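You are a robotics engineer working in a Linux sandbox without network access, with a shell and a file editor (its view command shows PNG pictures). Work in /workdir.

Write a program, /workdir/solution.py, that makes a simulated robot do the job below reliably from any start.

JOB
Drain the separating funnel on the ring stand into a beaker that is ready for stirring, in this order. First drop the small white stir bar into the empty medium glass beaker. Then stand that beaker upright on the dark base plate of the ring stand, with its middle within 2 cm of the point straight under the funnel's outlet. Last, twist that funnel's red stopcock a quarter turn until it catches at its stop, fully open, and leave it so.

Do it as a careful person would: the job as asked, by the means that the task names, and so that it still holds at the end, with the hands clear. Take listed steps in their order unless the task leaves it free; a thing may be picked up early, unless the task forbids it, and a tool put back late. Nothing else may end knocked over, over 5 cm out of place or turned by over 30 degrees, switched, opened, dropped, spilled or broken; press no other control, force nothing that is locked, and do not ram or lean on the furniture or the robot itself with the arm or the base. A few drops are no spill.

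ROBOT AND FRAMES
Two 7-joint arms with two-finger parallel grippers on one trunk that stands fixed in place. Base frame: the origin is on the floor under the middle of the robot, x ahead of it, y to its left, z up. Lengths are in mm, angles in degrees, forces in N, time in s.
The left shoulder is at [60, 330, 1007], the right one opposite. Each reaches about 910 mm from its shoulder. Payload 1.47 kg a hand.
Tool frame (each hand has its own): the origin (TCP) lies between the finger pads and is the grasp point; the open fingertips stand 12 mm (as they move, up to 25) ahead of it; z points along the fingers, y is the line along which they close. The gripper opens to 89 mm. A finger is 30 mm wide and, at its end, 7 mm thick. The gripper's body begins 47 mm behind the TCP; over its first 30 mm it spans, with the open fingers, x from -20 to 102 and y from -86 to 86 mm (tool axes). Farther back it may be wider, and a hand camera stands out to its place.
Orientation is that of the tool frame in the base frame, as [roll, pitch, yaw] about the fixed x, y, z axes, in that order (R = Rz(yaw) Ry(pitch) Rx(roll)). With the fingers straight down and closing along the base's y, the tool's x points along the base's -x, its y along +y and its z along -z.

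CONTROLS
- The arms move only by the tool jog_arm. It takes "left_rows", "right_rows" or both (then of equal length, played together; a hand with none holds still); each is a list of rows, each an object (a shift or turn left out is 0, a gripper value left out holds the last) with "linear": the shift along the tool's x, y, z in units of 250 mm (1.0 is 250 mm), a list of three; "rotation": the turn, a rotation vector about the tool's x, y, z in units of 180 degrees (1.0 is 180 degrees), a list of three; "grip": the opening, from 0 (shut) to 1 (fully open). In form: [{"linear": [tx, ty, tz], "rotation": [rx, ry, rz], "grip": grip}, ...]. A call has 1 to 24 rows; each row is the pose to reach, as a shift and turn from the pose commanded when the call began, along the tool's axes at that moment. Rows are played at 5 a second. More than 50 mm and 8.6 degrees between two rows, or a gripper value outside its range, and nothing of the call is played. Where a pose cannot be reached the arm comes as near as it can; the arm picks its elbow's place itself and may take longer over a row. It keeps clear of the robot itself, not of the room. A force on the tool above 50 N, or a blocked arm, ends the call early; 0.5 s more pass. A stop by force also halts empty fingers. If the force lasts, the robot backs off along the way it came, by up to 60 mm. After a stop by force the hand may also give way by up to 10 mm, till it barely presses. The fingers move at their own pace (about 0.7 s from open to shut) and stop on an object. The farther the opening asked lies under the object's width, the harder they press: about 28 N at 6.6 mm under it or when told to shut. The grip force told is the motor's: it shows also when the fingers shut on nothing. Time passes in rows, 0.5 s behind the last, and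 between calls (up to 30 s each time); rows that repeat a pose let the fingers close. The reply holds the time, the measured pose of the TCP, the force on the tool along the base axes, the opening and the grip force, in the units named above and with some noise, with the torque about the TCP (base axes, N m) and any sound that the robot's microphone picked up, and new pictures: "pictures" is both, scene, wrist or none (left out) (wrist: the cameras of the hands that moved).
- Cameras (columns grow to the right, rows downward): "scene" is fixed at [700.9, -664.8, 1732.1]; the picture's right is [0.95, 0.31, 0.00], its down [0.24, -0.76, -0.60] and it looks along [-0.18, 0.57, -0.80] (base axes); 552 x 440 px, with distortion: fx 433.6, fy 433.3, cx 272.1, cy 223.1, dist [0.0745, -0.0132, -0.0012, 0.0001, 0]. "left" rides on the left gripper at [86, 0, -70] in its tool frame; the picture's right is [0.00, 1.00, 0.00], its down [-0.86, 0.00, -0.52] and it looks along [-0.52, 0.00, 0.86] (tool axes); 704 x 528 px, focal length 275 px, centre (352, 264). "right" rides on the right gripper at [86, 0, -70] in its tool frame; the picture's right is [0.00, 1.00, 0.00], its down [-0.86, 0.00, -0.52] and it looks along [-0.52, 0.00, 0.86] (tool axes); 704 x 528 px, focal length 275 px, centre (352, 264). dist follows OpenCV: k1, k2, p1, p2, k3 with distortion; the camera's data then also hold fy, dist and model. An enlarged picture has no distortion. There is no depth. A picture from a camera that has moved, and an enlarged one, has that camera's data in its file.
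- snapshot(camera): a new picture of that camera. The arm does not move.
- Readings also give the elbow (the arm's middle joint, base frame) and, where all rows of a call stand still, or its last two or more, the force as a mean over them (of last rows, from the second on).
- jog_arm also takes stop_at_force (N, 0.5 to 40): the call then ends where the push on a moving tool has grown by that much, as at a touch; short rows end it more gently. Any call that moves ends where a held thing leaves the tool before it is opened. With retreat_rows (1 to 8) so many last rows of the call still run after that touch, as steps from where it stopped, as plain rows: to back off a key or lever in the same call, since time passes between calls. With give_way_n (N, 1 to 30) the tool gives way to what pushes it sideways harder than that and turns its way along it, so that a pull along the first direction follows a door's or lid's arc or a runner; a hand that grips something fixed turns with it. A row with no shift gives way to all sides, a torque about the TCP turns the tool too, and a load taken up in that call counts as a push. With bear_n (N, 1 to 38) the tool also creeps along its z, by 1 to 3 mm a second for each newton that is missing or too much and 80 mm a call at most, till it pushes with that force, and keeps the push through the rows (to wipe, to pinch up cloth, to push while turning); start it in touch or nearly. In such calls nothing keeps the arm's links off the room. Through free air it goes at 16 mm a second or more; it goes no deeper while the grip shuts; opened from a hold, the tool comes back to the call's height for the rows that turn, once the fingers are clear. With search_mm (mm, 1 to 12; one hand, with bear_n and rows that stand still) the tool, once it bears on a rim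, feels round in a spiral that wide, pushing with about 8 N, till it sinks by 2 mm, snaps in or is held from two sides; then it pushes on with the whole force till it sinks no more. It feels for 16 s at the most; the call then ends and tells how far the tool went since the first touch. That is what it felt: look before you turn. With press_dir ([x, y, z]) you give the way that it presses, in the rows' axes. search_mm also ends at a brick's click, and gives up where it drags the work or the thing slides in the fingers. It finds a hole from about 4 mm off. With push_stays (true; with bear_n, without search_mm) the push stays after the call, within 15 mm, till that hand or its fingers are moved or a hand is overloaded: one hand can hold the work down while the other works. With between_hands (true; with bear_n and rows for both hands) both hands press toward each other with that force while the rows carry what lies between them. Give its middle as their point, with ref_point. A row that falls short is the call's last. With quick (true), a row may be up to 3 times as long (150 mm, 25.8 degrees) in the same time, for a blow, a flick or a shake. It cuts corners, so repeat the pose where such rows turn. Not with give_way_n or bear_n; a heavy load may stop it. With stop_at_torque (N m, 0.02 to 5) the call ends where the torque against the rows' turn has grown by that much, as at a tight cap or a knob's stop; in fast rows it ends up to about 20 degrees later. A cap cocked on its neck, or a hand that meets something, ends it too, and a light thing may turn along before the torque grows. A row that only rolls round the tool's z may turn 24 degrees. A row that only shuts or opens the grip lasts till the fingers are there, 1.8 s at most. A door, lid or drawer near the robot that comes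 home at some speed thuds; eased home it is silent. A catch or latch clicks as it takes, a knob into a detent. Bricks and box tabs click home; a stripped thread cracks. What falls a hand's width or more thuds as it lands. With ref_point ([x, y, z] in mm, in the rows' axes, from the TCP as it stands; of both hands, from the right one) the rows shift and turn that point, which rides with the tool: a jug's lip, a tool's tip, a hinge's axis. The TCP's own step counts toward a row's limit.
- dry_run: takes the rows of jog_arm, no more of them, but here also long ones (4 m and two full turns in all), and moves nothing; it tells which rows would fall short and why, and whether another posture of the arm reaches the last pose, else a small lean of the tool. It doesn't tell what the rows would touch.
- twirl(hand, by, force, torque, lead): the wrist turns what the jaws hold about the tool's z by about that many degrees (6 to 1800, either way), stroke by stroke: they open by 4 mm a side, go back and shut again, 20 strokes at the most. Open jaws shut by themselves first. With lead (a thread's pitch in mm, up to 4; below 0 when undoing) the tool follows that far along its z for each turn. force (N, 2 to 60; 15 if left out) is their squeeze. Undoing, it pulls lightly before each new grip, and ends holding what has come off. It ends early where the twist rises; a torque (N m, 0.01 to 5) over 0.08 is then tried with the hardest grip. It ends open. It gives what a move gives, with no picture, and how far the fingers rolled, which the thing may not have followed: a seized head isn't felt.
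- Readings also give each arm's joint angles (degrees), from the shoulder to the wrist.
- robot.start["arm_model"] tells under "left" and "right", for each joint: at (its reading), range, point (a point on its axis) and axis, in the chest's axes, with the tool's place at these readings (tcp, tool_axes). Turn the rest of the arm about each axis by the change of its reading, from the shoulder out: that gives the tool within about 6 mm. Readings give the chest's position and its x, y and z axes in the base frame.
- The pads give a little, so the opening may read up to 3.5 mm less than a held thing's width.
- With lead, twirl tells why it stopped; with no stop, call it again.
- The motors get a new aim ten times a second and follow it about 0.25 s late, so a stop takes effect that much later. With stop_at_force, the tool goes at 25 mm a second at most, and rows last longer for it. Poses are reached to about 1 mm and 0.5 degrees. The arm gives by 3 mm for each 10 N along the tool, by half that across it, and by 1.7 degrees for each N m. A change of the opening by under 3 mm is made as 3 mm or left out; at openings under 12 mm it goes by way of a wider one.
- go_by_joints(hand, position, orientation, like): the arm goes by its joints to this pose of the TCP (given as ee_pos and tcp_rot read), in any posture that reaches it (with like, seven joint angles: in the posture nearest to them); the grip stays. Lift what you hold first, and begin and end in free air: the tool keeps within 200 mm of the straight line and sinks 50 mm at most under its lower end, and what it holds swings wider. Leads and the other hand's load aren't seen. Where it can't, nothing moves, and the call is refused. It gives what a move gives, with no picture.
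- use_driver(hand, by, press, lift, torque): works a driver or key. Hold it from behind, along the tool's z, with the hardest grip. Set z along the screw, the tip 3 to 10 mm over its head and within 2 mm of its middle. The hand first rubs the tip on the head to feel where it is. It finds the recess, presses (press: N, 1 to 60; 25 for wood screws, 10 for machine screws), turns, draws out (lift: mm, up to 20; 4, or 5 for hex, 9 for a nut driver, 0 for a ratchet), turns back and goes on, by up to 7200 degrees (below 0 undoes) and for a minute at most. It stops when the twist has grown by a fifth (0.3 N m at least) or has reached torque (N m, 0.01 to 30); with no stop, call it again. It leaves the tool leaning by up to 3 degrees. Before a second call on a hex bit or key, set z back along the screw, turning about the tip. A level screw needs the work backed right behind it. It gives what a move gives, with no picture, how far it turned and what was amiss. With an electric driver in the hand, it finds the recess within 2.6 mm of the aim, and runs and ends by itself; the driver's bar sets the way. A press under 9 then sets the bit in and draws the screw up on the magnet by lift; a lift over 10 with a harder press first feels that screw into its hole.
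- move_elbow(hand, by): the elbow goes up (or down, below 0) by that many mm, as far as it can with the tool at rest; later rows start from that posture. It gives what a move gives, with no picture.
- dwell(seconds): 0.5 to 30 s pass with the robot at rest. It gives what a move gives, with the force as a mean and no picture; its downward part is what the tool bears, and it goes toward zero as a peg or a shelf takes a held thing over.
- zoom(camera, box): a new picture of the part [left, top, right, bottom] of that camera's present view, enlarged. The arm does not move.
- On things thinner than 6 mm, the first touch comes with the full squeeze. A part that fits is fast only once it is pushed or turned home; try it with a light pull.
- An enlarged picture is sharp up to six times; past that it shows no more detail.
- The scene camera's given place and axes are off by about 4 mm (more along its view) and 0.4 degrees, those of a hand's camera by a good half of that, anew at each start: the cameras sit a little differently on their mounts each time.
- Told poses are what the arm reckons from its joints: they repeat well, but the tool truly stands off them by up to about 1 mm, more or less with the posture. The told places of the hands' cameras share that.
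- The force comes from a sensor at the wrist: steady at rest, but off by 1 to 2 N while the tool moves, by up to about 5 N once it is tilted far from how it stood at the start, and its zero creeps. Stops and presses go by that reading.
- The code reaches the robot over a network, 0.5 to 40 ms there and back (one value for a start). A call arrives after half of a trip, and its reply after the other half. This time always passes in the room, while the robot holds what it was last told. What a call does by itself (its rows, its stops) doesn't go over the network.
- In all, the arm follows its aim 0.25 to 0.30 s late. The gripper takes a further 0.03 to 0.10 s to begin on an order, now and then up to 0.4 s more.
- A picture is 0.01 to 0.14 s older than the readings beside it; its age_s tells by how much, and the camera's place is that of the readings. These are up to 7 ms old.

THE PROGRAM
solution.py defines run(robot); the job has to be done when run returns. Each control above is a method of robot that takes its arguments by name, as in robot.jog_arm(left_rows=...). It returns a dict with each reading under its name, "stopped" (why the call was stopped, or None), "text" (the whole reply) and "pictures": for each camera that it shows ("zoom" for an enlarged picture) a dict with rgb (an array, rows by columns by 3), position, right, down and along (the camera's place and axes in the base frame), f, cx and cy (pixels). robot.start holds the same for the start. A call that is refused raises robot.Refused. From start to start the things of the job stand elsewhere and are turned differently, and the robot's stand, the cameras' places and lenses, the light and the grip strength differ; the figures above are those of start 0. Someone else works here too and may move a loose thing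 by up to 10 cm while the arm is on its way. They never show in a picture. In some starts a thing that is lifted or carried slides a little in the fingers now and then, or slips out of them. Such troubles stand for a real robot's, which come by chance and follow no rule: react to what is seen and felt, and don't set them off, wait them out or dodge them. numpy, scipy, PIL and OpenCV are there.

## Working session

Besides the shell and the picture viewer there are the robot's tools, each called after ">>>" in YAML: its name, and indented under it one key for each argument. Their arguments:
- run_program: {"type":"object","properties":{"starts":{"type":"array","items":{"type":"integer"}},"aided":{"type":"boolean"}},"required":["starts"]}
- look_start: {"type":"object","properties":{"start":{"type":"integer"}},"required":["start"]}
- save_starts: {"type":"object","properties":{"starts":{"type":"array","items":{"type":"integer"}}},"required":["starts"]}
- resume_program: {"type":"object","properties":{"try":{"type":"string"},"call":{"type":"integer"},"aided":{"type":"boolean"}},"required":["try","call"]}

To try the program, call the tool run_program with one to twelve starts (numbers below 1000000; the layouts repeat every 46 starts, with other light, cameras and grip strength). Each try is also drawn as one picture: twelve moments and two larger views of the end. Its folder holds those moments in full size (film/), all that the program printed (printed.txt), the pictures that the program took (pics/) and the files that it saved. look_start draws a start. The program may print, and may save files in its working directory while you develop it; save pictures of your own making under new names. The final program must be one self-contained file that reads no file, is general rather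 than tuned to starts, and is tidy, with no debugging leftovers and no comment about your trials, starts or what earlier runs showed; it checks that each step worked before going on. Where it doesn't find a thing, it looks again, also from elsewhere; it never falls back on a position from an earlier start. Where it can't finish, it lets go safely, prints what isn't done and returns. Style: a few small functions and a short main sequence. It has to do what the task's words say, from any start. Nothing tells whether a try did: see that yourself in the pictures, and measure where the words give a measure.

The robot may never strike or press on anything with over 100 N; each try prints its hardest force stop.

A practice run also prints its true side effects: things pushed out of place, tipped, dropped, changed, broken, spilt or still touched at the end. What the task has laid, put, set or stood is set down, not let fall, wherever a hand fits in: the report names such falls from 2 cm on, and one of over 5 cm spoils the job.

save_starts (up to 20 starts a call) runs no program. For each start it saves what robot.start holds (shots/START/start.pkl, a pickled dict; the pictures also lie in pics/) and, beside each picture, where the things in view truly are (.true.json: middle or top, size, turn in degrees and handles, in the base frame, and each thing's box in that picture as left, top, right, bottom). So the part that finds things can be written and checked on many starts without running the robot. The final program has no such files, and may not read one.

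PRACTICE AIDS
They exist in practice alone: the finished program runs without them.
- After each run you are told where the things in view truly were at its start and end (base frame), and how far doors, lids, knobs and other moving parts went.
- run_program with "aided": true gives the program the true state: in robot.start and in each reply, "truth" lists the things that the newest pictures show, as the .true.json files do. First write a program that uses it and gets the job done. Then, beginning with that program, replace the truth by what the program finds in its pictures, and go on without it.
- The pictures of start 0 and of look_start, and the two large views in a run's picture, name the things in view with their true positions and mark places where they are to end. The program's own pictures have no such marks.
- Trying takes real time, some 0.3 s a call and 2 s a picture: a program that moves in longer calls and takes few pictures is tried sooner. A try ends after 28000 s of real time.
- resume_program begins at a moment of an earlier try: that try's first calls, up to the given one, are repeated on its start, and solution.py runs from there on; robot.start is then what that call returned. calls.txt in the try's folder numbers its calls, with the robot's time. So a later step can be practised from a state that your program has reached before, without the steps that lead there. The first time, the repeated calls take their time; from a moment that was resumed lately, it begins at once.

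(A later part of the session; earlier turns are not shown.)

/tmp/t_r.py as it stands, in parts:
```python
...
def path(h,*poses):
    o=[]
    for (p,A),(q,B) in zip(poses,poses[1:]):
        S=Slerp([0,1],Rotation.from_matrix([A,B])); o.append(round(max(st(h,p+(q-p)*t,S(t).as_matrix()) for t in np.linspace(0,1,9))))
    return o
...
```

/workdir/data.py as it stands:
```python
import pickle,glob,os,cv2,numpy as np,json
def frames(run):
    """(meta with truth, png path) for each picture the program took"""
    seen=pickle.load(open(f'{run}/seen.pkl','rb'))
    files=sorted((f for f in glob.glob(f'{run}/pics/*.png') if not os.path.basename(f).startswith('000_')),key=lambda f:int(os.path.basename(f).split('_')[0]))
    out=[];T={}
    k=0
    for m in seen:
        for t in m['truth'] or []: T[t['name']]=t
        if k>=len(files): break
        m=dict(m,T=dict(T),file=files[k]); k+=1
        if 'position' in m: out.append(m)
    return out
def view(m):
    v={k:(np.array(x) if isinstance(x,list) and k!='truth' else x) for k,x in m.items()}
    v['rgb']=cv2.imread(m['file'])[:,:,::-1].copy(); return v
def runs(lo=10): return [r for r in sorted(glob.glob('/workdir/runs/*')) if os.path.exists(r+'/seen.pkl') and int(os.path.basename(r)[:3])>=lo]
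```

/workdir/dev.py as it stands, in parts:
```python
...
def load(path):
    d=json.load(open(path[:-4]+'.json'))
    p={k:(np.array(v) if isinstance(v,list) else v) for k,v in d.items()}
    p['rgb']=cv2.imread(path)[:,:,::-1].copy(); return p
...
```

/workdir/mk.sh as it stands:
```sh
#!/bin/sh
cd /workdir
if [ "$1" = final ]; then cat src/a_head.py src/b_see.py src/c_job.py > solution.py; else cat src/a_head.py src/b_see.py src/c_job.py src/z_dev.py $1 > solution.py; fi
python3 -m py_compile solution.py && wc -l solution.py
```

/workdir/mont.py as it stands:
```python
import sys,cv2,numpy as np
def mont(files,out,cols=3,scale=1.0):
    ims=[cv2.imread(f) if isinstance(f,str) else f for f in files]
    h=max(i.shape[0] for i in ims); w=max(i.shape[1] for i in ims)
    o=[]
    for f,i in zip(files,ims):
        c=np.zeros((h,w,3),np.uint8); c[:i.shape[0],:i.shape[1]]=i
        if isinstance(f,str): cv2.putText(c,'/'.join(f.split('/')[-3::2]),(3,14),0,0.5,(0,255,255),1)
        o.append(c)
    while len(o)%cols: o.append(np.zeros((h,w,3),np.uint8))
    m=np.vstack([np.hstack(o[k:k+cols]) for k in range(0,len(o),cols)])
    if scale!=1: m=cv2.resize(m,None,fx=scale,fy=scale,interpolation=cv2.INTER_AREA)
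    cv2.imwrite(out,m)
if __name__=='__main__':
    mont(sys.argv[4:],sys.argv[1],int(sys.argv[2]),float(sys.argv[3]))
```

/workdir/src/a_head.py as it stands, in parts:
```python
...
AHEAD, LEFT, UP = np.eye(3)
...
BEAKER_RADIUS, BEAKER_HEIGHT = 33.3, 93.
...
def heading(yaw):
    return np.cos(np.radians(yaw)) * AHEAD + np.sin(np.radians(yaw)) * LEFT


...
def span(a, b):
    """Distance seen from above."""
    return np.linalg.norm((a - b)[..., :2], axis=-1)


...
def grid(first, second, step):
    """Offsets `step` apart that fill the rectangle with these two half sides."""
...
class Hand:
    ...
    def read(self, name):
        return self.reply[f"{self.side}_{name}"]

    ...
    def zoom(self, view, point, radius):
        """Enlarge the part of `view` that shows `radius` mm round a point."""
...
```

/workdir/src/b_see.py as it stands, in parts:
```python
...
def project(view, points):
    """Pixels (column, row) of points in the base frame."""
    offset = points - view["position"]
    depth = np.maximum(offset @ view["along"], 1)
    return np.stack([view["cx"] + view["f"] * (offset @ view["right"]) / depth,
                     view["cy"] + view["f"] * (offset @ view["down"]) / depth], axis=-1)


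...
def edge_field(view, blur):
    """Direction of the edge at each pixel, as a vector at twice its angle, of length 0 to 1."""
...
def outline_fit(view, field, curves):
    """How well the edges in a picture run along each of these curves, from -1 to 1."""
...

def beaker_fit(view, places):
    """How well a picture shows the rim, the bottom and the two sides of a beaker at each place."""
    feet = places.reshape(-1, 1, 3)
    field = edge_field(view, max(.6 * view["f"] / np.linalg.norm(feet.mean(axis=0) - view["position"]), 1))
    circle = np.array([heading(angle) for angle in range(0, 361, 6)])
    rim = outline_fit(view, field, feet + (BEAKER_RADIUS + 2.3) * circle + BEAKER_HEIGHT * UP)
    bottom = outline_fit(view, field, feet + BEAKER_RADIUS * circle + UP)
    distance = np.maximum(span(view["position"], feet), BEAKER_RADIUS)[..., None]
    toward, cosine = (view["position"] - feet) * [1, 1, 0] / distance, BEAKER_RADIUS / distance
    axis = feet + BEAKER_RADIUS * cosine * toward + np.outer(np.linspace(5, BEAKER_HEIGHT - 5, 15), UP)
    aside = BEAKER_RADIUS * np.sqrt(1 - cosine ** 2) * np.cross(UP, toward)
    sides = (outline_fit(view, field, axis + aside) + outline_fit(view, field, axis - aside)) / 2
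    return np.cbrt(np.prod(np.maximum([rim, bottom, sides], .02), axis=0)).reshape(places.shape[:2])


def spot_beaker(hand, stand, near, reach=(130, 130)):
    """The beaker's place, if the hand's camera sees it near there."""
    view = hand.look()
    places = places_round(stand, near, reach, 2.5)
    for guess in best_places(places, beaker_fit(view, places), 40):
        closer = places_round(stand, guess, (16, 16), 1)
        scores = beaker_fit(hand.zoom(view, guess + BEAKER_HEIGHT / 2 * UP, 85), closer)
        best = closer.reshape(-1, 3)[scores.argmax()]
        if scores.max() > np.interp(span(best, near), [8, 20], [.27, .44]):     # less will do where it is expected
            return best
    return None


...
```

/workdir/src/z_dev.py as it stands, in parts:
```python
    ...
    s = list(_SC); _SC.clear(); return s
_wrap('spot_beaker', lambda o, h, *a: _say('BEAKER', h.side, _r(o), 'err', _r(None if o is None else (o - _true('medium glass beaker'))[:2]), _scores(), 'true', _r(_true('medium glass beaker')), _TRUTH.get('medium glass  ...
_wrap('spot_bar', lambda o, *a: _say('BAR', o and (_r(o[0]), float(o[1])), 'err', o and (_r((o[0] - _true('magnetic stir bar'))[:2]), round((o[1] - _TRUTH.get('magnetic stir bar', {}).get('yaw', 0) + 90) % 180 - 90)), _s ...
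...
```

```bash
cd /workdir && python3 - <<'E'
p='src/b_see.py'; s=open(p).read()
old=s[s.index("def beaker_fit"):s.index("def spot_beaker")]
new='''def beaker_fit(view, places):
    """How well a picture shows the rim, the bottom and the two sides of a beaker at each place."""
    feet = places.reshape(-1, 1, 3)
    field = edge_field(view, max(.6 * view["f"] / np.linalg.norm(feet.mean(axis=0) - view["position"]), 1))
    circle = np.array([heading(angle) for angle in range(0, 361, 6)])
    rim = outline_fit(view, field, feet + (BEAKER_RADIUS + 2.3) * circle + BEAKER_HEIGHT * UP)
    bottom = outline_fit(view, field, feet + BEAKER_RADIUS * circle + UP)
    distance = np.maximum(span(view["position"], feet), BEAKER_RADIUS)[..., None]
    toward, cosine = (view["position"] - feet) * [1, 1, 0] / distance, BEAKER_RADIUS / distance
    axis = feet + BEAKER_RADIUS * cosine * toward + np.outer(np.linspace(5, BEAKER_HEIGHT - 5, 15), UP)
    aside = BEAKER_RADIUS * np.sqrt(1 - cosine ** 2) * np.cross(UP, toward)
    sides = (outline_fit(view, field, axis + aside) + outline_fit(view, field, axis - aside)) / 2
    sides = np.where(distance.ravel() > BEAKER_RADIUS + 12, sides, rim)     # from straight above it shows no sides
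    return np.cbrt(np.prod(np.maximum([rim, bottom, sides], .02), axis=0)).reshape(places.shape[:2])


'''
s=s.replace(old,new); open(p,'w').write(s)
E
cat > /tmp/t_top2.py <<'E'
import sys; sys.path.insert(0,'/workdir')
from data import *
exec(open('/workdir/src/a_head.py').read()+open('/workdir/src/b_see.py').read())
out=[]
for r in runs(13):
    F=[m for m in frames(r) if m['tag']=='spot_beaker']
    for i,m in enumerate(F[:-1]):
        if not m['file'].endswith('left.png') or 'medium glass beaker' not in m['T']: continue
        b=np.array(m['T']['medium glass beaker']['centre'])-[0,0,47]; d=span(np.array(m['position']),b)
        v=view(m); P=b+grid(130*AHEAD,130*LEFT,2.5); s=beaker_fit(v,P); k=s.argmax()
        z=view(F[i+1]); Q=b+grid(16*AHEAD,16*LEFT,1); t=beaker_fit(z,Q)
        out.append((d,f"{r[14:]} d={d:.0f} wide {s.max():.2f} off {span(P.reshape(-1,3)[k],b):.0f} false {s[span(P,b)>20].max():.2f} zoom {t.max():.2f} err {(Q.reshape(-1,3)[t.argmax()]-b)[:2]}"))
for _,l in sorted(out): print(l)
E
python3 /tmp/t_top2.py
python3 - <<'E'
import pickle,glob,numpy as np
S=[pickle.load(open(f,'rb')) for f in glob.glob('/workdir/shots/*/start.pkl')]
for k in ('left_ee_pos','right_ee_pos','left_joint angles','right_joint angles','chest position'):
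    a=np.array([s[k] for s in S]); print(k,a.min(0),a.max(0))
E
```

```text
015_start8 d=25 wide 0.57 off 2 false 0.26 zoom 0.64 err [3. 0.]
015_start8 d=26 wide 0.54 off 2 false 0.26 zoom 0.63 err [3. 0.]
015_start8 d=26 wide 0.55 off 2 false 0.26 zoom 0.65 err [3. 0.]
015_start8 d=26 wide 0.53 off 5 false 0.23 zoom 0.62 err [4. 0.]
015_start8 d=26 wide 0.56 off 2 false 0.23 zoom 0.65 err [3. 0.]
015_start8 d=26 wide 0.55 off 2 false 0.25 zoom 0.64 err [ 3. -1.]
014_start54 d=28 wide 0.57 off 2 false 0.28 zoom 0.64 err [0. 1.]
014_start82 d=34 wide 0.60 off 2 false 0.40 zoom 0.63 err [0. 2.]
014_start85 d=36 wide 0.60 off 2 false 0.32 zoom 0.64 err [3. 0.]
013_start31 d=36 wide 0.57 off 0 false 0.27 zoom 0.60 err [0. 0.]
015_start2 d=39 wide 0.57 off 4 false 0.37 zoom 0.61 err [-2.  2.]
014_start48 d=41 wide 0.54 off 2 false 0.38 zoom 0.64 err [1. 3.]
013_start11 d=44 wide 0.51 off 2 false 0.33 zoom 0.53 err [-1.  1.]
013_start40 d=45 wide 0.60 off 2 false 0.39 zoom 0.62 err [-2. -1.]
015_start68 d=45 wide 0.53 off 4 false 0.28 zoom 0.59 err [0. 1.]
013_start34 d=45 wide 0.59 off 4 false 0.33 zoom 0.61 err [-2.  2.]
014_start34 d=46 wide 0.58 off 4 false 0.34 zoom 0.61 err [0. 2.]
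014_start68 d=46 wide 0.56 off 4 false 0.30 zoom 0.58 err [0. 1.]
013_start6 d=50 wide 0.63 off 2 false 0.39 zoom 0.64 err [ 1. -2.]
014_start63 d=51 wide 0.67 off 2 false 0.35 zoom 0.73 err [1. 3.]
015_start10 d=53 wide 0.55 off 2 false 0.38 zoom 0.56 err [-1. -3.]
014_start75 d=56 wide 0.62 off 0 false 0.29 zoom 0.67 err [ 1. -1.]
014_start87 d=57 wide 0.64 off 4 false 0.36 zoom 0.68 err [ 2. -2.]
014_start73 d=58 wide 0.62 off 2 false 0.32 zoom 0.67 err [1. 1.]
015_start3 d=59 wide 0.57 off 4 false 0.36 zoom 0.64 err [-3. -2.]
013_start28 d=60 wide 0.64 off 2 false 0.32 zoom 0.66 err [ 0. -1.]
015_start14 d=61 wide 0.56 off 0 false 0.30 zoom 0.60 err [0. 0.]
015_start9 d=61 wide 0.57 off 0 false 0.31 zoom 0.67 err [1. 1.]
015_start7 d=62 wide 0.66 off 0 false 0.34 zoom 0.68 err [0. 0.]
013_start44 d=66 wide 0.59 off 2 false 0.34 zoom 0.62 err [3. 1.]
015_start4 d=68 wide 0.61 off 2 false 0.38 zoom 0.69 err [ 0. -3.]
015_start5 d=69 wide 0.54 off 2 false 0.36 zoom 0.54 err [2. 1.]
014_start50 d=69 wide 0.41 off 5 false 0.34 zoom 0.48 err [-3.  1.]
015_start12 d=69 wide 0.62 off 2 false 0.37 zoom 0.64 err [-1. -2.]
013_start45 d=70 wide 0.64 off 2 false 0.37 zoom 0.68 err [3. 0.]
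014_start90 d=71 wide 0.57 off 2 false 0.34 zoom 0.63 err [2. 1.]
015_start15 d=73 wide 0.62 off 2 false 0.34 zoom 0.66 err [0. 2.]
left_ee_pos [ 264.3   65.3 1193.3] [ 457.8  599.2 1318.3]
right_ee_pos [ 268.3 -229.  1193.7] [ 373.6  -87.  1320.9]
left_joint angles [ -55.5  -28.3  -42.4   69.1  -19.6  100.  -145.7] [ 82.7   6.1  16.5  97.6   3.7 125.3 145.1]
right_joint angles [  38.1  -36.8  -32.3   67.7  -15.9  100.3 -145.6] [  78.    -8.3    4.4  102.6    1.2  126.3 -135.7]
chest position [-2.0000e-01 -2.0000e-01  1.0068e+03] [2.0000e-01 3.0000e-01 1.0072e+03]
```

View /workdir/runs/015_start2/film.png

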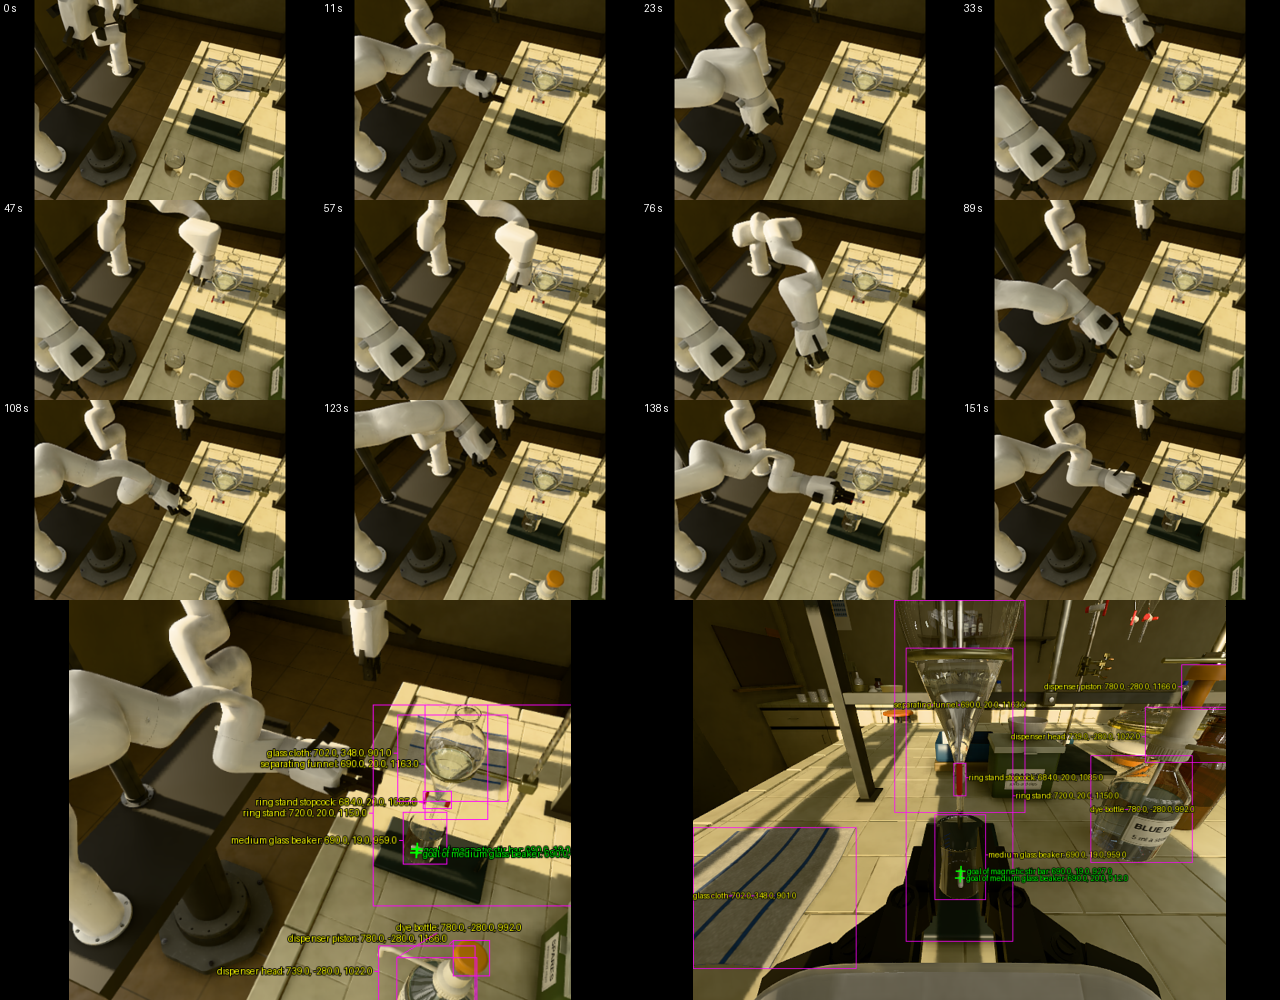

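```bash
cd /workdir && tail -5 runs/015_start2/calls.txt | cut -c1-200; cat > solution.py <<'E'
def run(robot):
    for k in range(3):
        robot.zoom(camera="right", box=[252, 40, 452, 340])
        r = robot.dwell(seconds=25)
        print([l for l in r["text"].split("\n") if "sound" in l or "hear" in l])
E
```

```text
111 147.7 s jog_arm
112 150.3 s jog_arm
113 151.3 s dwell
114 151.3 s snapshot
115 151.3 s zoom
```

>>> resume_program:
  try: "015_start2"
  call: 115
  aided: true

```text
start 2: the program ran to its end; ended at 228 s after 6 calls; force stops 0; side effects: none; picture: runs/016_start2/film.png
truly, at the start (base frame, mm): magnetic stir bar middle [584.0, 207.0, 904.0], turned 94.0 degrees; medium glass beaker middle [612.0, -214.0, 947.0], turned 145.0 degrees; ring stand base top [690.0, 20.0, 912.0], turned -90.0 degrees; ring stand stopcock middle [684.0, 20.0, 1084.0], turned to 0.0 degrees (shut 0.0, open 90.0); separating funnel middle [690.0, 20.0, 1161.0], turned 0.0 degrees
truly, at the end (base frame, mm): magnetic stir bar middle [686.0, 19.0, 920.0], turned 1.0 degrees; medium glass beaker middle [690.0, 19.0, 959.0], turned 164.0 degrees; ring stand base top [690.0, 20.0, 912.0], turned -90.0 degrees; ring stand stopcock middle [684.0, 20.0, 1085.0], turned to 90.0 degrees (shut 0.0, open 90.0); separating funnel middle [690.0, 20.0, 1163.0], turned 0.0 degrees; ring stand middle [720.0, 20.0, 1150.0], turned -90.0 degrees; glass cloth middle [702.0, 348.0, 901.0], its own corners [[571.0, 465.0, 903.0], [583.0, 226.0, 901.0], [825.0, 236.0, 902.0], [813.0, 475.0, 901.0]], 100% lying open; dispenser head middle [739.0, -280.0, 1022.0], turned -90.0 degrees; dispenser piston middle [780.0, -280.0, 1166.0], slid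 to -0.0 (shut 0.0, open 30.0); dye bottle middle [780.0, -280.0, 992.0], turned -90.0 degrees
truly, parts that move: ring stand stopcock turns from 0 (shut) to 90 (open) degrees: 0 at the start, 0 to 90 on the way, 90 at the end; dispenser piston slides from 0 (shut) to 30 (open) mm: -0 at the start, -0 to -0 on the way, -0 at the end
[]
[]
[]
```

```bash
cd /workdir && ./mk.sh final && ls runs/016_start2/pics && python3 mont.py /tmp/m.png 3 0.8 $(ls runs/016_start2/pics/*zoom.png | tail -3)
```

```text
815 solution.py
138_zoom.json
138_zoom.png
139_zoom.json
139_zoom.png
142_zoom.json
142_zoom.png
145_zoom.json
145_zoom.png
```

View /tmp/m.png

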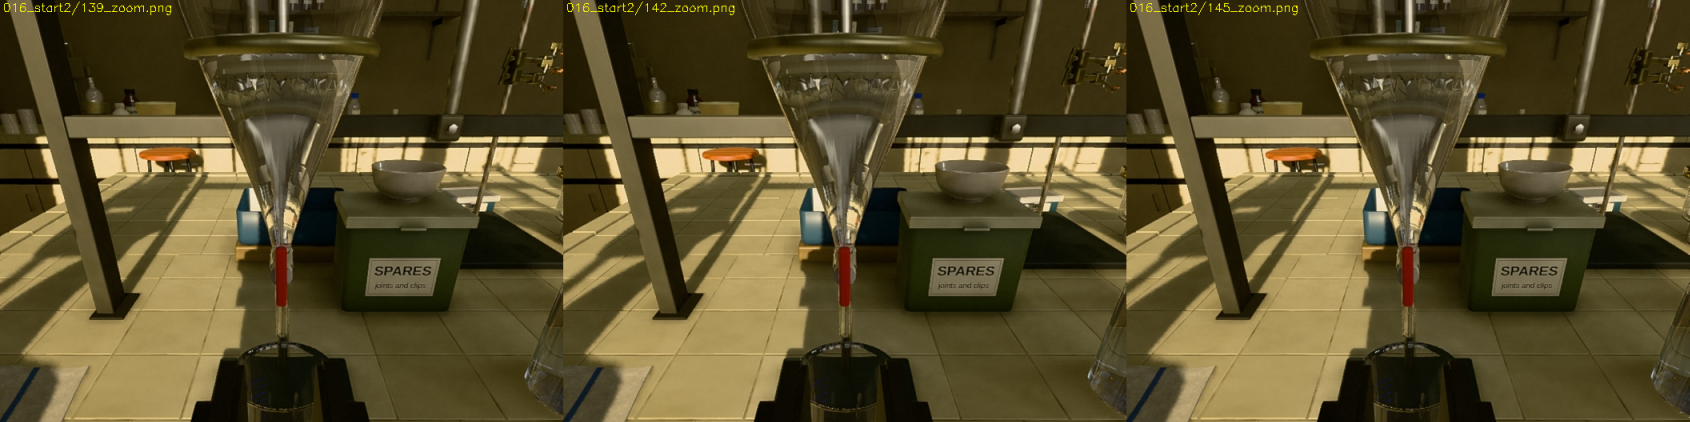

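>>> run_program:
  starts: [100,101,102,103,104,105,106,107,108,109,110,111]

```text
start 100: the program ran to its end; ended at 209 s after 150 calls; force stops 0; side effects: none; picture: runs/017_start100/film.png
truly, at the start (base frame, mm): magnetic stir bar middle [651.0, 365.0, 904.0], turned -76.0 degrees; medium glass beaker middle [680.0, -184.0, 947.0], turned -126.0 degrees; ring stand base top [790.0, 20.0, 912.0], turned -90.0 degrees; ring stand stopcock middle [784.0, 20.0, 1084.0], turned to 0.0 degrees (shut 0.0, open 90.0)
truly, at the end (base frame, mm): magnetic stir bar middle [796.0, 6.0, 920.0], turned -157.0 degrees; medium glass beaker middle [788.0, 20.0, 959.0], turned -114.0 degrees; ring stand base top [790.0, 20.0, 912.0], turned -90.0 degrees; ring stand stopcock middle [784.0, 20.0, 1085.0], turned to 90.0 degrees (shut 0.0, open 90.0); separating funnel middle [790.0, 20.0, 1163.0], turned 0.0 degrees; ring stand middle [820.0, 20.0, 1150.0], turned -90.0 degrees; glass cloth middle [802.0, 348.0, 901.0], its own corners [[671.0, 465.0, 903.0], [683.0, 226.0, 901.0], [925.0, 236.0, 902.0], [913.0, 475.0, 901.0]], 100% lying open; dispenser head middle [839.0, -280.0, 1022.0], turned -90.0 degrees; dispenser piston middle [880.0, -280.0, 1166.0], slid to -0.0 (shut 0.0, open 30.0); dye bottle middle [880.0, -280.0, 992.0], turned -90.0 degrees
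truly, parts that move: ring stand stopcock turns from 0 (shut) to 90 (open) degrees: 0 at the start, 0 to 90 on the way, 90 at the end; dispenser piston slides from 0 (shut) to 30 (open) mm: -0 at the start, -0 to -0 on the way, -0 at the end

start 101: the program ran to its end; ended at 184 s after 137 calls; force stops 0; side effects: none; picture: runs/017_start101/film.png
truly, at the start (base frame, mm): magnetic stir bar middle [618.0, 196.0, 904.0], turned -110.0 degrees; medium glass beaker middle [639.0, -293.0, 947.0], turned 52.0 degrees; ring stand base top [740.0, 20.0, 912.0], turned -90.0 degrees; ring stand stopcock middle [734.0, 20.0, 1084.0], turned to 0.0 degrees (shut 0.0, open 90.0); separating funnel middle [740.0, 20.0, 1161.0], turned 0.0 degrees
truly, at the end (base frame, mm): magnetic stir bar middle [722.0, 33.0, 931.0], turned 163.0 degrees; medium glass beaker middle [739.0, 20.0, 959.0], turned 76.0 degrees; ring stand base top [740.0, 20.0, 912.0], turned -90.0 degrees; ring stand stopcock middle [734.0, 20.0, 1085.0], turned to 90.0 degrees (shut 0.0, open 90.0); separating funnel middle [740.0, 20.0, 1163.0], turned 0.0 degrees; ring stand middle [770.0, 20.0, 1150.0], turned -90.0 degrees; glass cloth middle [752.0, 348.0, 901.0], its own corners [[621.0, 465.0, 903.0], [633.0, 226.0, 901.0], [875.0, 236.0, 902.0], [863.0, 475.0, 901.0]], 100% lying open; dispenser head middle [789.0, -280.0, 1022.0], turned -90.0 degrees; dispenser piston middle [830.0, -280.0, 1166.0], slid to -0.0 (shut 0.0, open 30.0); dye bottle middle [830.0, -280.0, 992.0], turned -90.0 degrees
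truly, parts that move: ring stand stopcock turns from 0 (shut) to 90 (open) degrees: 0 at the start, 0 to 90 on the way, 90 at the end; dispenser piston slides from 0 (shut) to 30 (open) mm: -0 at the start, -0 to -0 on the way, -0 at the end

start 102: the program ran to its end; ended at 142 s after 115 calls; force stops 0; side effects: none; picture: runs/017_start102/film.png
truly, at the start (base frame, mm): magnetic stir bar middle [668.0, 202.0, 904.0], turned -28.0 degrees; medium glass beaker middle [644.0, -116.0, 947.0], turned -170.0 degrees; ring stand base top [740.0, 20.0, 912.0], turned -90.0 degrees; ring stand stopcock middle [734.0, 20.0, 1084.0], turned to 0.0 degrees (shut 0.0, open 90.0); separating funnel middle [740.0, 20.0, 1161.0], turned 0.0 degrees
truly, at the end (base frame, mm): magnetic stir bar middle [747.0, 16.0, 920.0], turned -27.0 degrees; medium glass beaker middle [738.0, 19.0, 959.0], turned -163.0 degrees; ring stand base top [740.0, 20.0, 912.0], turned -90.0 degrees; ring stand stopcock middle [734.0, 20.0, 1085.0], turned to 90.0 degrees (shut 0.0, open 90.0); separating funnel middle [740.0, 20.0, 1163.0], turned 0.0 degrees; ring stand middle [770.0, 20.0, 1150.0], turned -90.0 degrees; glass cloth middle [752.0, 348.0, 901.0], its own corners [[621.0, 465.0, 903.0], [633.0, 226.0, 901.0], [875.0, 236.0, 902.0], [863.0, 475.0, 901.0]], 100% lying open; dispenser head middle [789.0, -280.0, 1022.0], turned -90.0 degrees; dispenser piston middle [830.0, -280.0, 1166.0], slid to -0.0 (shut 0.0, open 30.0); dye bottle middle [830.0, -280.0, 992.0], turned -90.0 degrees
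truly, parts that move: ring stand stopcock turns from 0 (shut) to 90 (open) degrees: 0 at the start, 0 to 90 on the way, 90 at the end; dispenser piston slides from 0 (shut) to 30 (open) mm: -0 at the start, -0 to -0 on the way, -0 at the end

start 103: the program ran to its end; ended at 237 s after 172 calls; force stops 0; side effects: none; picture: runs/017_start103/film.png
truly, at the start (base frame, mm): magnetic stir bar middle [896.0, 183.0, 904.0], turned -130.0 degrees; medium glass beaker middle [756.0, -136.0, 947.0], turned 73.0 degrees; ring stand base top [790.0, 20.0, 912.0], turned -90.0 degrees; ring stand stopcock middle [784.0, 20.0, 1084.0], turned to 0.0 degrees (shut 0.0, open 90.0)
truly, at the end (base frame, mm): magnetic stir bar middle [789.0, 26.0, 920.0], turned 149.0 degrees; medium glass beaker middle [791.0, 22.0, 959.0], turned 80.0 degrees; ring stand base top [790.0, 20.0, 912.0], turned -90.0 degrees; ring stand stopcock middle [784.0, 20.0, 1085.0], turned to 90.0 degrees (shut 0.0, open 90.0); separating funnel middle [790.0, 20.0, 1163.0], turned 0.0 degrees; ring stand middle [820.0, 20.0, 1150.0], turned -90.0 degrees; glass cloth middle [802.0, 348.0, 901.0], its own corners [[671.0, 465.0, 903.0], [683.0, 226.0, 901.0], [925.0, 236.0, 902.0], [913.0, 475.0, 901.0]], 100% lying open; dispenser head middle [839.0, -280.0, 1022.0], turned -90.0 degrees; dispenser piston middle [880.0, -280.0, 1166.0], slid to -0.0 (shut 0.0, open 30.0); dye bottle middle [880.0, -280.0, 992.0], turned -90.0 degrees
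truly, parts that move: ring stand stopcock turns from 0 (shut) to 90 (open) degrees: 0 at the start, 0 to 90 on the way, 90 at the end; dispenser piston slides from 0 (shut) to 30 (open) mm: -0 at the start, -0 to -0 on the way, -0 at the end

start 104: the program ran to its end; ended at 184 s after 136 calls; force stops 0; side effects: none; picture: runs/017_start104/film.png
truly, at the start (base frame, mm): magnetic stir bar middle [704.0, 207.0, 904.0], turned -41.0 degrees; medium glass beaker middle [652.0, -260.0, 947.0], turned -172.0 degrees; ring stand base top [740.0, 70.0, 912.0], turned -90.0 degrees; ring stand stopcock middle [734.0, 70.0, 1084.0], turned to 0.0 degrees (shut 0.0, open 90.0)
truly, at the end (base frame, mm): magnetic stir bar middle [736.0, 53.0, 920.0], turned -12.0 degrees; medium glass beaker middle [740.0, 70.0, 959.0], turned -148.0 degrees; ring stand base top [740.0, 70.0, 912.0], turned -90.0 degrees; ring stand stopcock middle [734.0, 70.0, 1085.0], turned to 90.0 degrees (shut 0.0, open 90.0); separating funnel middle [740.0, 70.0, 1163.0], turned 0.0 degrees; ring stand middle [770.0, 70.0, 1150.0], turned -90.0 degrees; glass cloth middle [752.0, 398.0, 901.0], its own corners [[621.0, 515.0, 903.0], [633.0, 276.0, 901.0], [875.0, 286.0, 902.0], [863.0, 525.0, 901.0]], 100% lying open; dispenser head middle [790.0, -230.0, 1022.0], turned -90.0 degrees; dispenser piston middle [830.0, -230.0, 1166.0], slid to -0.0 (shut 0.0, open 30.0); dye bottle middle [830.0, -230.0, 992.0], turned -90.0 degrees
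truly, parts that move: ring stand stopcock turns from 0 (shut) to 90 (open) degrees: 0 at the start, 0 to 90 on the way, 90 at the end; dispenser piston slides from 0 (shut) to 30 (open) mm: -0 at the start, -0 to -0 on the way, -0 at the end

start 105: the program ran to its end; ended at 249 s after 189 calls; force stops 0; side effects: none; picture: runs/017_start105/film.png
truly, at the start (base frame, mm): magnetic stir bar middle [609.0, 268.0, 904.0], turned -68.0 degrees; medium glass beaker middle [742.0, -74.0, 947.0], turned 146.0 degrees; ring stand base top [740.0, 70.0, 912.0], turned -90.0 degrees; ring stand stopcock middle [734.0, 70.0, 1084.0], turned to 0.0 degrees (shut 0.0, open 90.0); separating funnel middle [740.0, 70.0, 1161.0], turned 0.0 degrees
truly, at the end (base frame, mm): magnetic stir bar middle [747.0, 80.0, 920.0], turned -20.0 degrees; medium glass beaker middle [740.0, 71.0, 959.0], turned 157.0 degrees; ring stand base top [740.0, 70.0, 912.0], turned -90.0 degrees; ring stand stopcock middle [734.0, 70.0, 1085.0], turned to 90.0 degrees (shut 0.0, open 90.0); separating funnel middle [740.0, 70.0, 1163.0], turned 0.0 degrees; ring stand middle [770.0, 70.0, 1150.0], turned -90.0 degrees; glass cloth middle [752.0, 398.0, 901.0], its own corners [[621.0, 515.0, 903.0], [633.0, 276.0, 901.0], [875.0, 286.0, 902.0], [863.0, 525.0, 901.0]], 100% lying open; dispenser head middle [790.0, -230.0, 1022.0], turned -90.0 degrees; dispenser piston middle [830.0, -230.0, 1166.0], slid to -0.0 (shut 0.0, open 30.0); dye bottle middle [830.0, -230.0, 992.0], turned -90.0 degrees
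truly, parts that move: ring stand stopcock turns from 0 (shut) to 90 (open) degrees: 0 at the start, 0 to 90 on the way, 90 at the end; dispenser piston slides from 0 (shut) to 30 (open) mm: -0 at the start, -0 to -0 on the way, -0 at the end

start 106: the program ran to its end; ended at 202 s after 153 calls; force stops 0; side effects: none; picture: runs/017_start106/film.png
truly, at the start (base frame, mm): magnetic stir bar middle [620.0, 118.0, 904.0], turned 54.0 degrees; medium glass beaker middle [652.0, -304.0, 947.0], turned -43.0 degrees; ring stand base top [740.0, 20.0, 912.0], turned -90.0 degrees; ring stand stopcock middle [734.0, 20.0, 1084.0], turned to 0.0 degrees (shut 0.0, open 90.0); separating funnel middle [740.0, 20.0, 1161.0], turned 0.0 degrees
truly, at the end (base frame, mm): magnetic stir bar middle [731.0, 23.0, 920.0], turned 126.0 degrees; medium glass beaker middle [740.0, 21.0, 959.0], turned -19.0 degrees; ring stand base top [740.0, 20.0, 912.0], turned -90.0 degrees; ring stand stopcock middle [734.0, 20.0, 1085.0], turned to 90.0 degrees (shut 0.0, open 90.0); separating funnel middle [740.0, 20.0, 1163.0], turned 0.0 degrees; ring stand middle [770.0, 20.0, 1150.0], turned -90.0 degrees; glass cloth middle [752.0, 348.0, 901.0], its own corners [[621.0, 465.0, 903.0], [633.0, 226.0, 901.0], [875.0, 236.0, 902.0], [863.0, 475.0, 901.0]], 100% lying open; dispenser head middle [789.0, -280.0, 1022.0], turned -90.0 degrees; dispenser piston middle [830.0, -280.0, 1166.0], slid to -0.0 (shut 0.0, open 30.0); dye bottle middle [830.0, -280.0, 992.0], turned -90.0 degrees
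truly, parts that move: ring stand stopcock turns from 0 (shut) to 90 (open) degrees: 0 at the start, 0 to 90 on the way, 90 at the end; dispenser piston slides from 0 (shut) to 30 (open) mm: -0 at the start, -0 to -0 on the way, -0 at the end

start 107: the program ran to its end; ended at 180 s after 136 calls; force stops 0; side effects: none; picture: runs/017_start107/film.png
truly, at the start (base frame, mm): magnetic stir bar middle [566.0, 69.0, 904.0], turned 159.0 degrees; medium glass beaker middle [707.0, -155.0, 947.0], turned -91.0 degrees; ring stand base top [690.0, 20.0, 912.0], turned -90.0 degrees; ring stand stopcock middle [684.0, 20.0, 1084.0], turned to 0.0 degrees (shut 0.0, open 90.0); separating funnel middle [690.0, 20.0, 1161.0], turned 0.0 degrees; dispenser piston middle [780.0, -280.0, 1166.0], slid to -0.0 (shut 0.0, open 30.0); dispenser head middle [739.0, -280.0, 1022.0], turned -90.0 degrees
truly, at the end (base frame, mm): magnetic stir bar middle [677.0, 27.0, 920.0], turned 143.0 degrees; medium glass beaker middle [688.0, 19.0, 959.0], turned -77.0 degrees; ring stand base top [690.0, 20.0, 912.0], turned -90.0 degrees; ring stand stopcock middle [684.0, 20.0, 1085.0], turned to 90.0 degrees (shut 0.0, open 90.0); separating funnel middle [690.0, 20.0, 1163.0], turned 0.0 degrees; ring stand middle [720.0, 20.0, 1150.0], turned -90.0 degrees; glass cloth middle [702.0, 348.0, 901.0], its own corners [[571.0, 465.0, 903.0], [583.0, 226.0, 901.0], [825.0, 236.0, 902.0], [813.0, 475.0, 901.0]], 100% lying open; dispenser head middle [739.0, -280.0, 1022.0], turned -90.0 degrees; dispenser piston middle [780.0, -280.0, 1166.0], slid to -0.0 (shut 0.0, open 30.0); dye bottle middle [780.0, -280.0, 992.0], turned -90.0 degrees
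truly, parts that move: ring stand stopcock turns from 0 (shut) to 90 (open) degrees: 0 at the start, 0 to 90 on the way, 90 at the end; dispenser piston slides from 0 (shut) to 30 (open) mm: -0 at the start, -0 to -0 on the way, -0 at the end

start 108: the program ran to its end; ended at 237 s after 180 calls; force stops 0; side effects: none; picture: runs/017_start108/film.png
truly, at the start (base frame, mm): magnetic stir bar middle [878.0, 119.0, 904.0], turned 93.0 degrees; medium glass beaker middle [687.0, -202.0, 947.0], turned -94.0 degrees; ring stand base top [740.0, 20.0, 912.0], turned -90.0 degrees; ring stand stopcock middle [734.0, 20.0, 1084.0], turned to 0.0 degrees (shut 0.0, open 90.0); separating funnel middle [740.0, 20.0, 1161.0], turned 0.0 degrees
truly, at the end (base frame, mm): magnetic stir bar middle [742.0, 18.0, 920.0], turned 149.0 degrees; medium glass beaker middle [741.0, 20.0, 959.0], turned -78.0 degrees; ring stand base top [740.0, 20.0, 912.0], turned -90.0 degrees; ring stand stopcock middle [734.0, 20.0, 1085.0], turned to 90.0 degrees (shut 0.0, open 90.0); separating funnel middle [740.0, 20.0, 1163.0], turned 0.0 degrees; ring stand middle [770.0, 20.0, 1150.0], turned -90.0 degrees; glass cloth middle [752.0, 348.0, 901.0], its own corners [[621.0, 465.0, 903.0], [633.0, 226.0, 901.0], [875.0, 236.0, 902.0], [863.0, 475.0, 901.0]], 100% lying open; dispenser head middle [789.0, -280.0, 1022.0], turned -90.0 degrees; dispenser piston middle [830.0, -280.0, 1166.0], slid to -0.0 (shut 0.0, open 30.0); dye bottle middle [830.0, -280.0, 992.0], turned -90.0 degrees
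truly, parts that move: ring stand stopcock turns from 0 (shut) to 90 (open) degrees: 0 at the start, 0 to 90 on the way, 90 at the end; dispenser piston slides from 0 (shut) to 30 (open) mm: -0 at the start, -0 to -0 on the way, -0 at the end

start 109: the program ran to its end; ended at 334 s after 252 calls; force stops 0; side effects: none; picture: runs/017_start109/film.png
truly, at the start (base frame, mm): magnetic stir bar middle [897.0, 213.0, 904.0], turned -59.0 degrees; medium glass beaker middle [836.0, -73.0, 947.0], turned -49.0 degrees; ring stand base top [790.0, 70.0, 912.0], turned -90.0 degrees; ring stand stopcock middle [784.0, 70.0, 1084.0], turned to 0.0 degrees (shut 0.0, open 90.0)
truly, at the end (base frame, mm): magnetic stir bar middle [802.0, 67.0, 920.0], turned -28.0 degrees; medium glass beaker middle [791.0, 72.0, 959.0], turned -36.0 degrees; ring stand base top [790.0, 70.0, 912.0], turned -90.0 degrees; ring stand stopcock middle [784.0, 70.0, 1085.0], turned to 90.0 degrees (shut 0.0, open 90.0); separating funnel middle [790.0, 70.0, 1163.0], turned 0.0 degrees; ring stand middle [820.0, 70.0, 1150.0], turned -90.0 degrees; glass cloth middle [802.0, 398.0, 901.0], its own corners [[671.0, 515.0, 903.0], [683.0, 276.0, 901.0], [925.0, 286.0, 902.0], [913.0, 525.0, 901.0]], 100% lying open; dispenser head middle [840.0, -230.0, 1022.0], turned -90.0 degrees; dispenser piston middle [880.0, -230.0, 1166.0], slid to -0.0 (shut 0.0, open 30.0); dye bottle middle [880.0, -230.0, 992.0], turned -90.0 degrees
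truly, parts that move: ring stand stopcock turns from 0 (shut) to 90 (open) degrees: 0 at the start, 0 to 90 on the way, 90 at the end; dispenser piston slides from 0 (shut) to 30 (open) mm: -0 at the start, -0 to -0 on the way, -0 at the end

start 110: the program ran to its end; ended at 200 s after 152 calls; force stops 0; side effects: none; picture: runs/017_start110/film.png
truly, at the start (base frame, mm): magnetic stir bar middle [711.0, 123.0, 904.0], turned -136.0 degrees; medium glass beaker middle [635.0, -345.0, 947.0], turned 170.0 degrees; ring stand base top [740.0, 20.0, 912.0], turned -90.0 degrees; ring stand stopcock middle [734.0, 20.0, 1084.0], turned to 0.0 degrees (shut 0.0, open 90.0); separating funnel middle [740.0, 20.0, 1161.0], turned 0.0 degrees
truly, at the end (base frame, mm): magnetic stir bar middle [737.0, 25.0, 920.0], turned 155.0 degrees; medium glass beaker middle [741.0, 20.0, 959.0], turned -158.0 degrees; ring stand base top [740.0, 20.0, 912.0], turned -90.0 degrees; ring stand stopcock middle [734.0, 20.0, 1085.0], turned to 90.0 degrees (shut 0.0, open 90.0); separating funnel middle [740.0, 20.0, 1163.0], turned 0.0 degrees; ring stand middle [770.0, 20.0, 1150.0], turned -90.0 degrees; glass cloth middle [752.0, 348.0, 901.0], its own corners [[621.0, 465.0, 903.0], [633.0, 226.0, 901.0], [875.0, 236.0, 902.0], [863.0, 475.0, 901.0]], 100% lying open; dispenser head middle [789.0, -280.0, 1022.0], turned -90.0 degrees; dispenser piston middle [830.0, -280.0, 1166.0], slid to -0.0 (shut 0.0, open 30.0); dye bottle middle [830.0, -280.0, 992.0], turned -90.0 degrees
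truly, parts that move: ring stand stopcock turns from 0 (shut) to 90 (open) degrees: 0 at the start, 0 to 90 on the way, 90 at the end; dispenser piston slides from 0 (shut) to 30 (open) mm: -0 at the start, -0 to -0 on the way, -0 at the end

start 111: the program ran to its end; ended at 191 s after 148 calls; force stops 0; side effects: none; picture: runs/017_start111/film.png
truly, at the start (base frame, mm): magnetic stir bar middle [657.0, 206.0, 904.0], turned -72.0 degrees; medium glass beaker middle [783.0, -149.0, 947.0], turned 56.0 degrees; ring stand base top [740.0, 20.0, 912.0], turned -90.0 degrees; ring stand stopcock middle [734.0, 20.0, 1084.0], turned to 0.0 degrees (shut 0.0, open 90.0); separating funnel middle [740.0, 20.0, 1161.0], turned 0.0 degrees
truly, at the end (base frame, mm): magnetic stir bar middle [724.0, 19.0, 920.0], turned 154.0 degrees; medium glass beaker middle [738.0, 19.0, 959.0], turned 69.0 degrees; ring stand base top [740.0, 20.0, 912.0], turned -90.0 degrees; ring stand stopcock middle [734.0, 20.0, 1085.0], turned to 90.0 degrees (shut 0.0, open 90.0); separating funnel middle [740.0, 20.0, 1163.0], turned 0.0 degrees; ring stand middle [770.0, 20.0, 1150.0], turned -90.0 degrees; glass cloth middle [752.0, 348.0, 901.0], its own corners [[621.0, 465.0, 903.0], [633.0, 226.0, 901.0], [875.0, 236.0, 902.0], [863.0, 475.0, 901.0]], 100% lying open; dispenser head middle [789.0, -280.0, 1022.0], turned -90.0 degrees; dispenser piston middle [830.0, -280.0, 1166.0], slid to -0.0 (shut 0.0, open 30.0); dye bottle middle [830.0, -280.0, 992.0], turned -90.0 degrees
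truly, parts that move: ring stand stopcock turns from 0 (shut) to 90 (open) degrees: 0 at the start, 0 to 90 on the way, 90 at the end; dispenser piston slides from 0 (shut) to 30 (open) mm: -0 at the start, -0 to -0 on the way, -0 at the end
```

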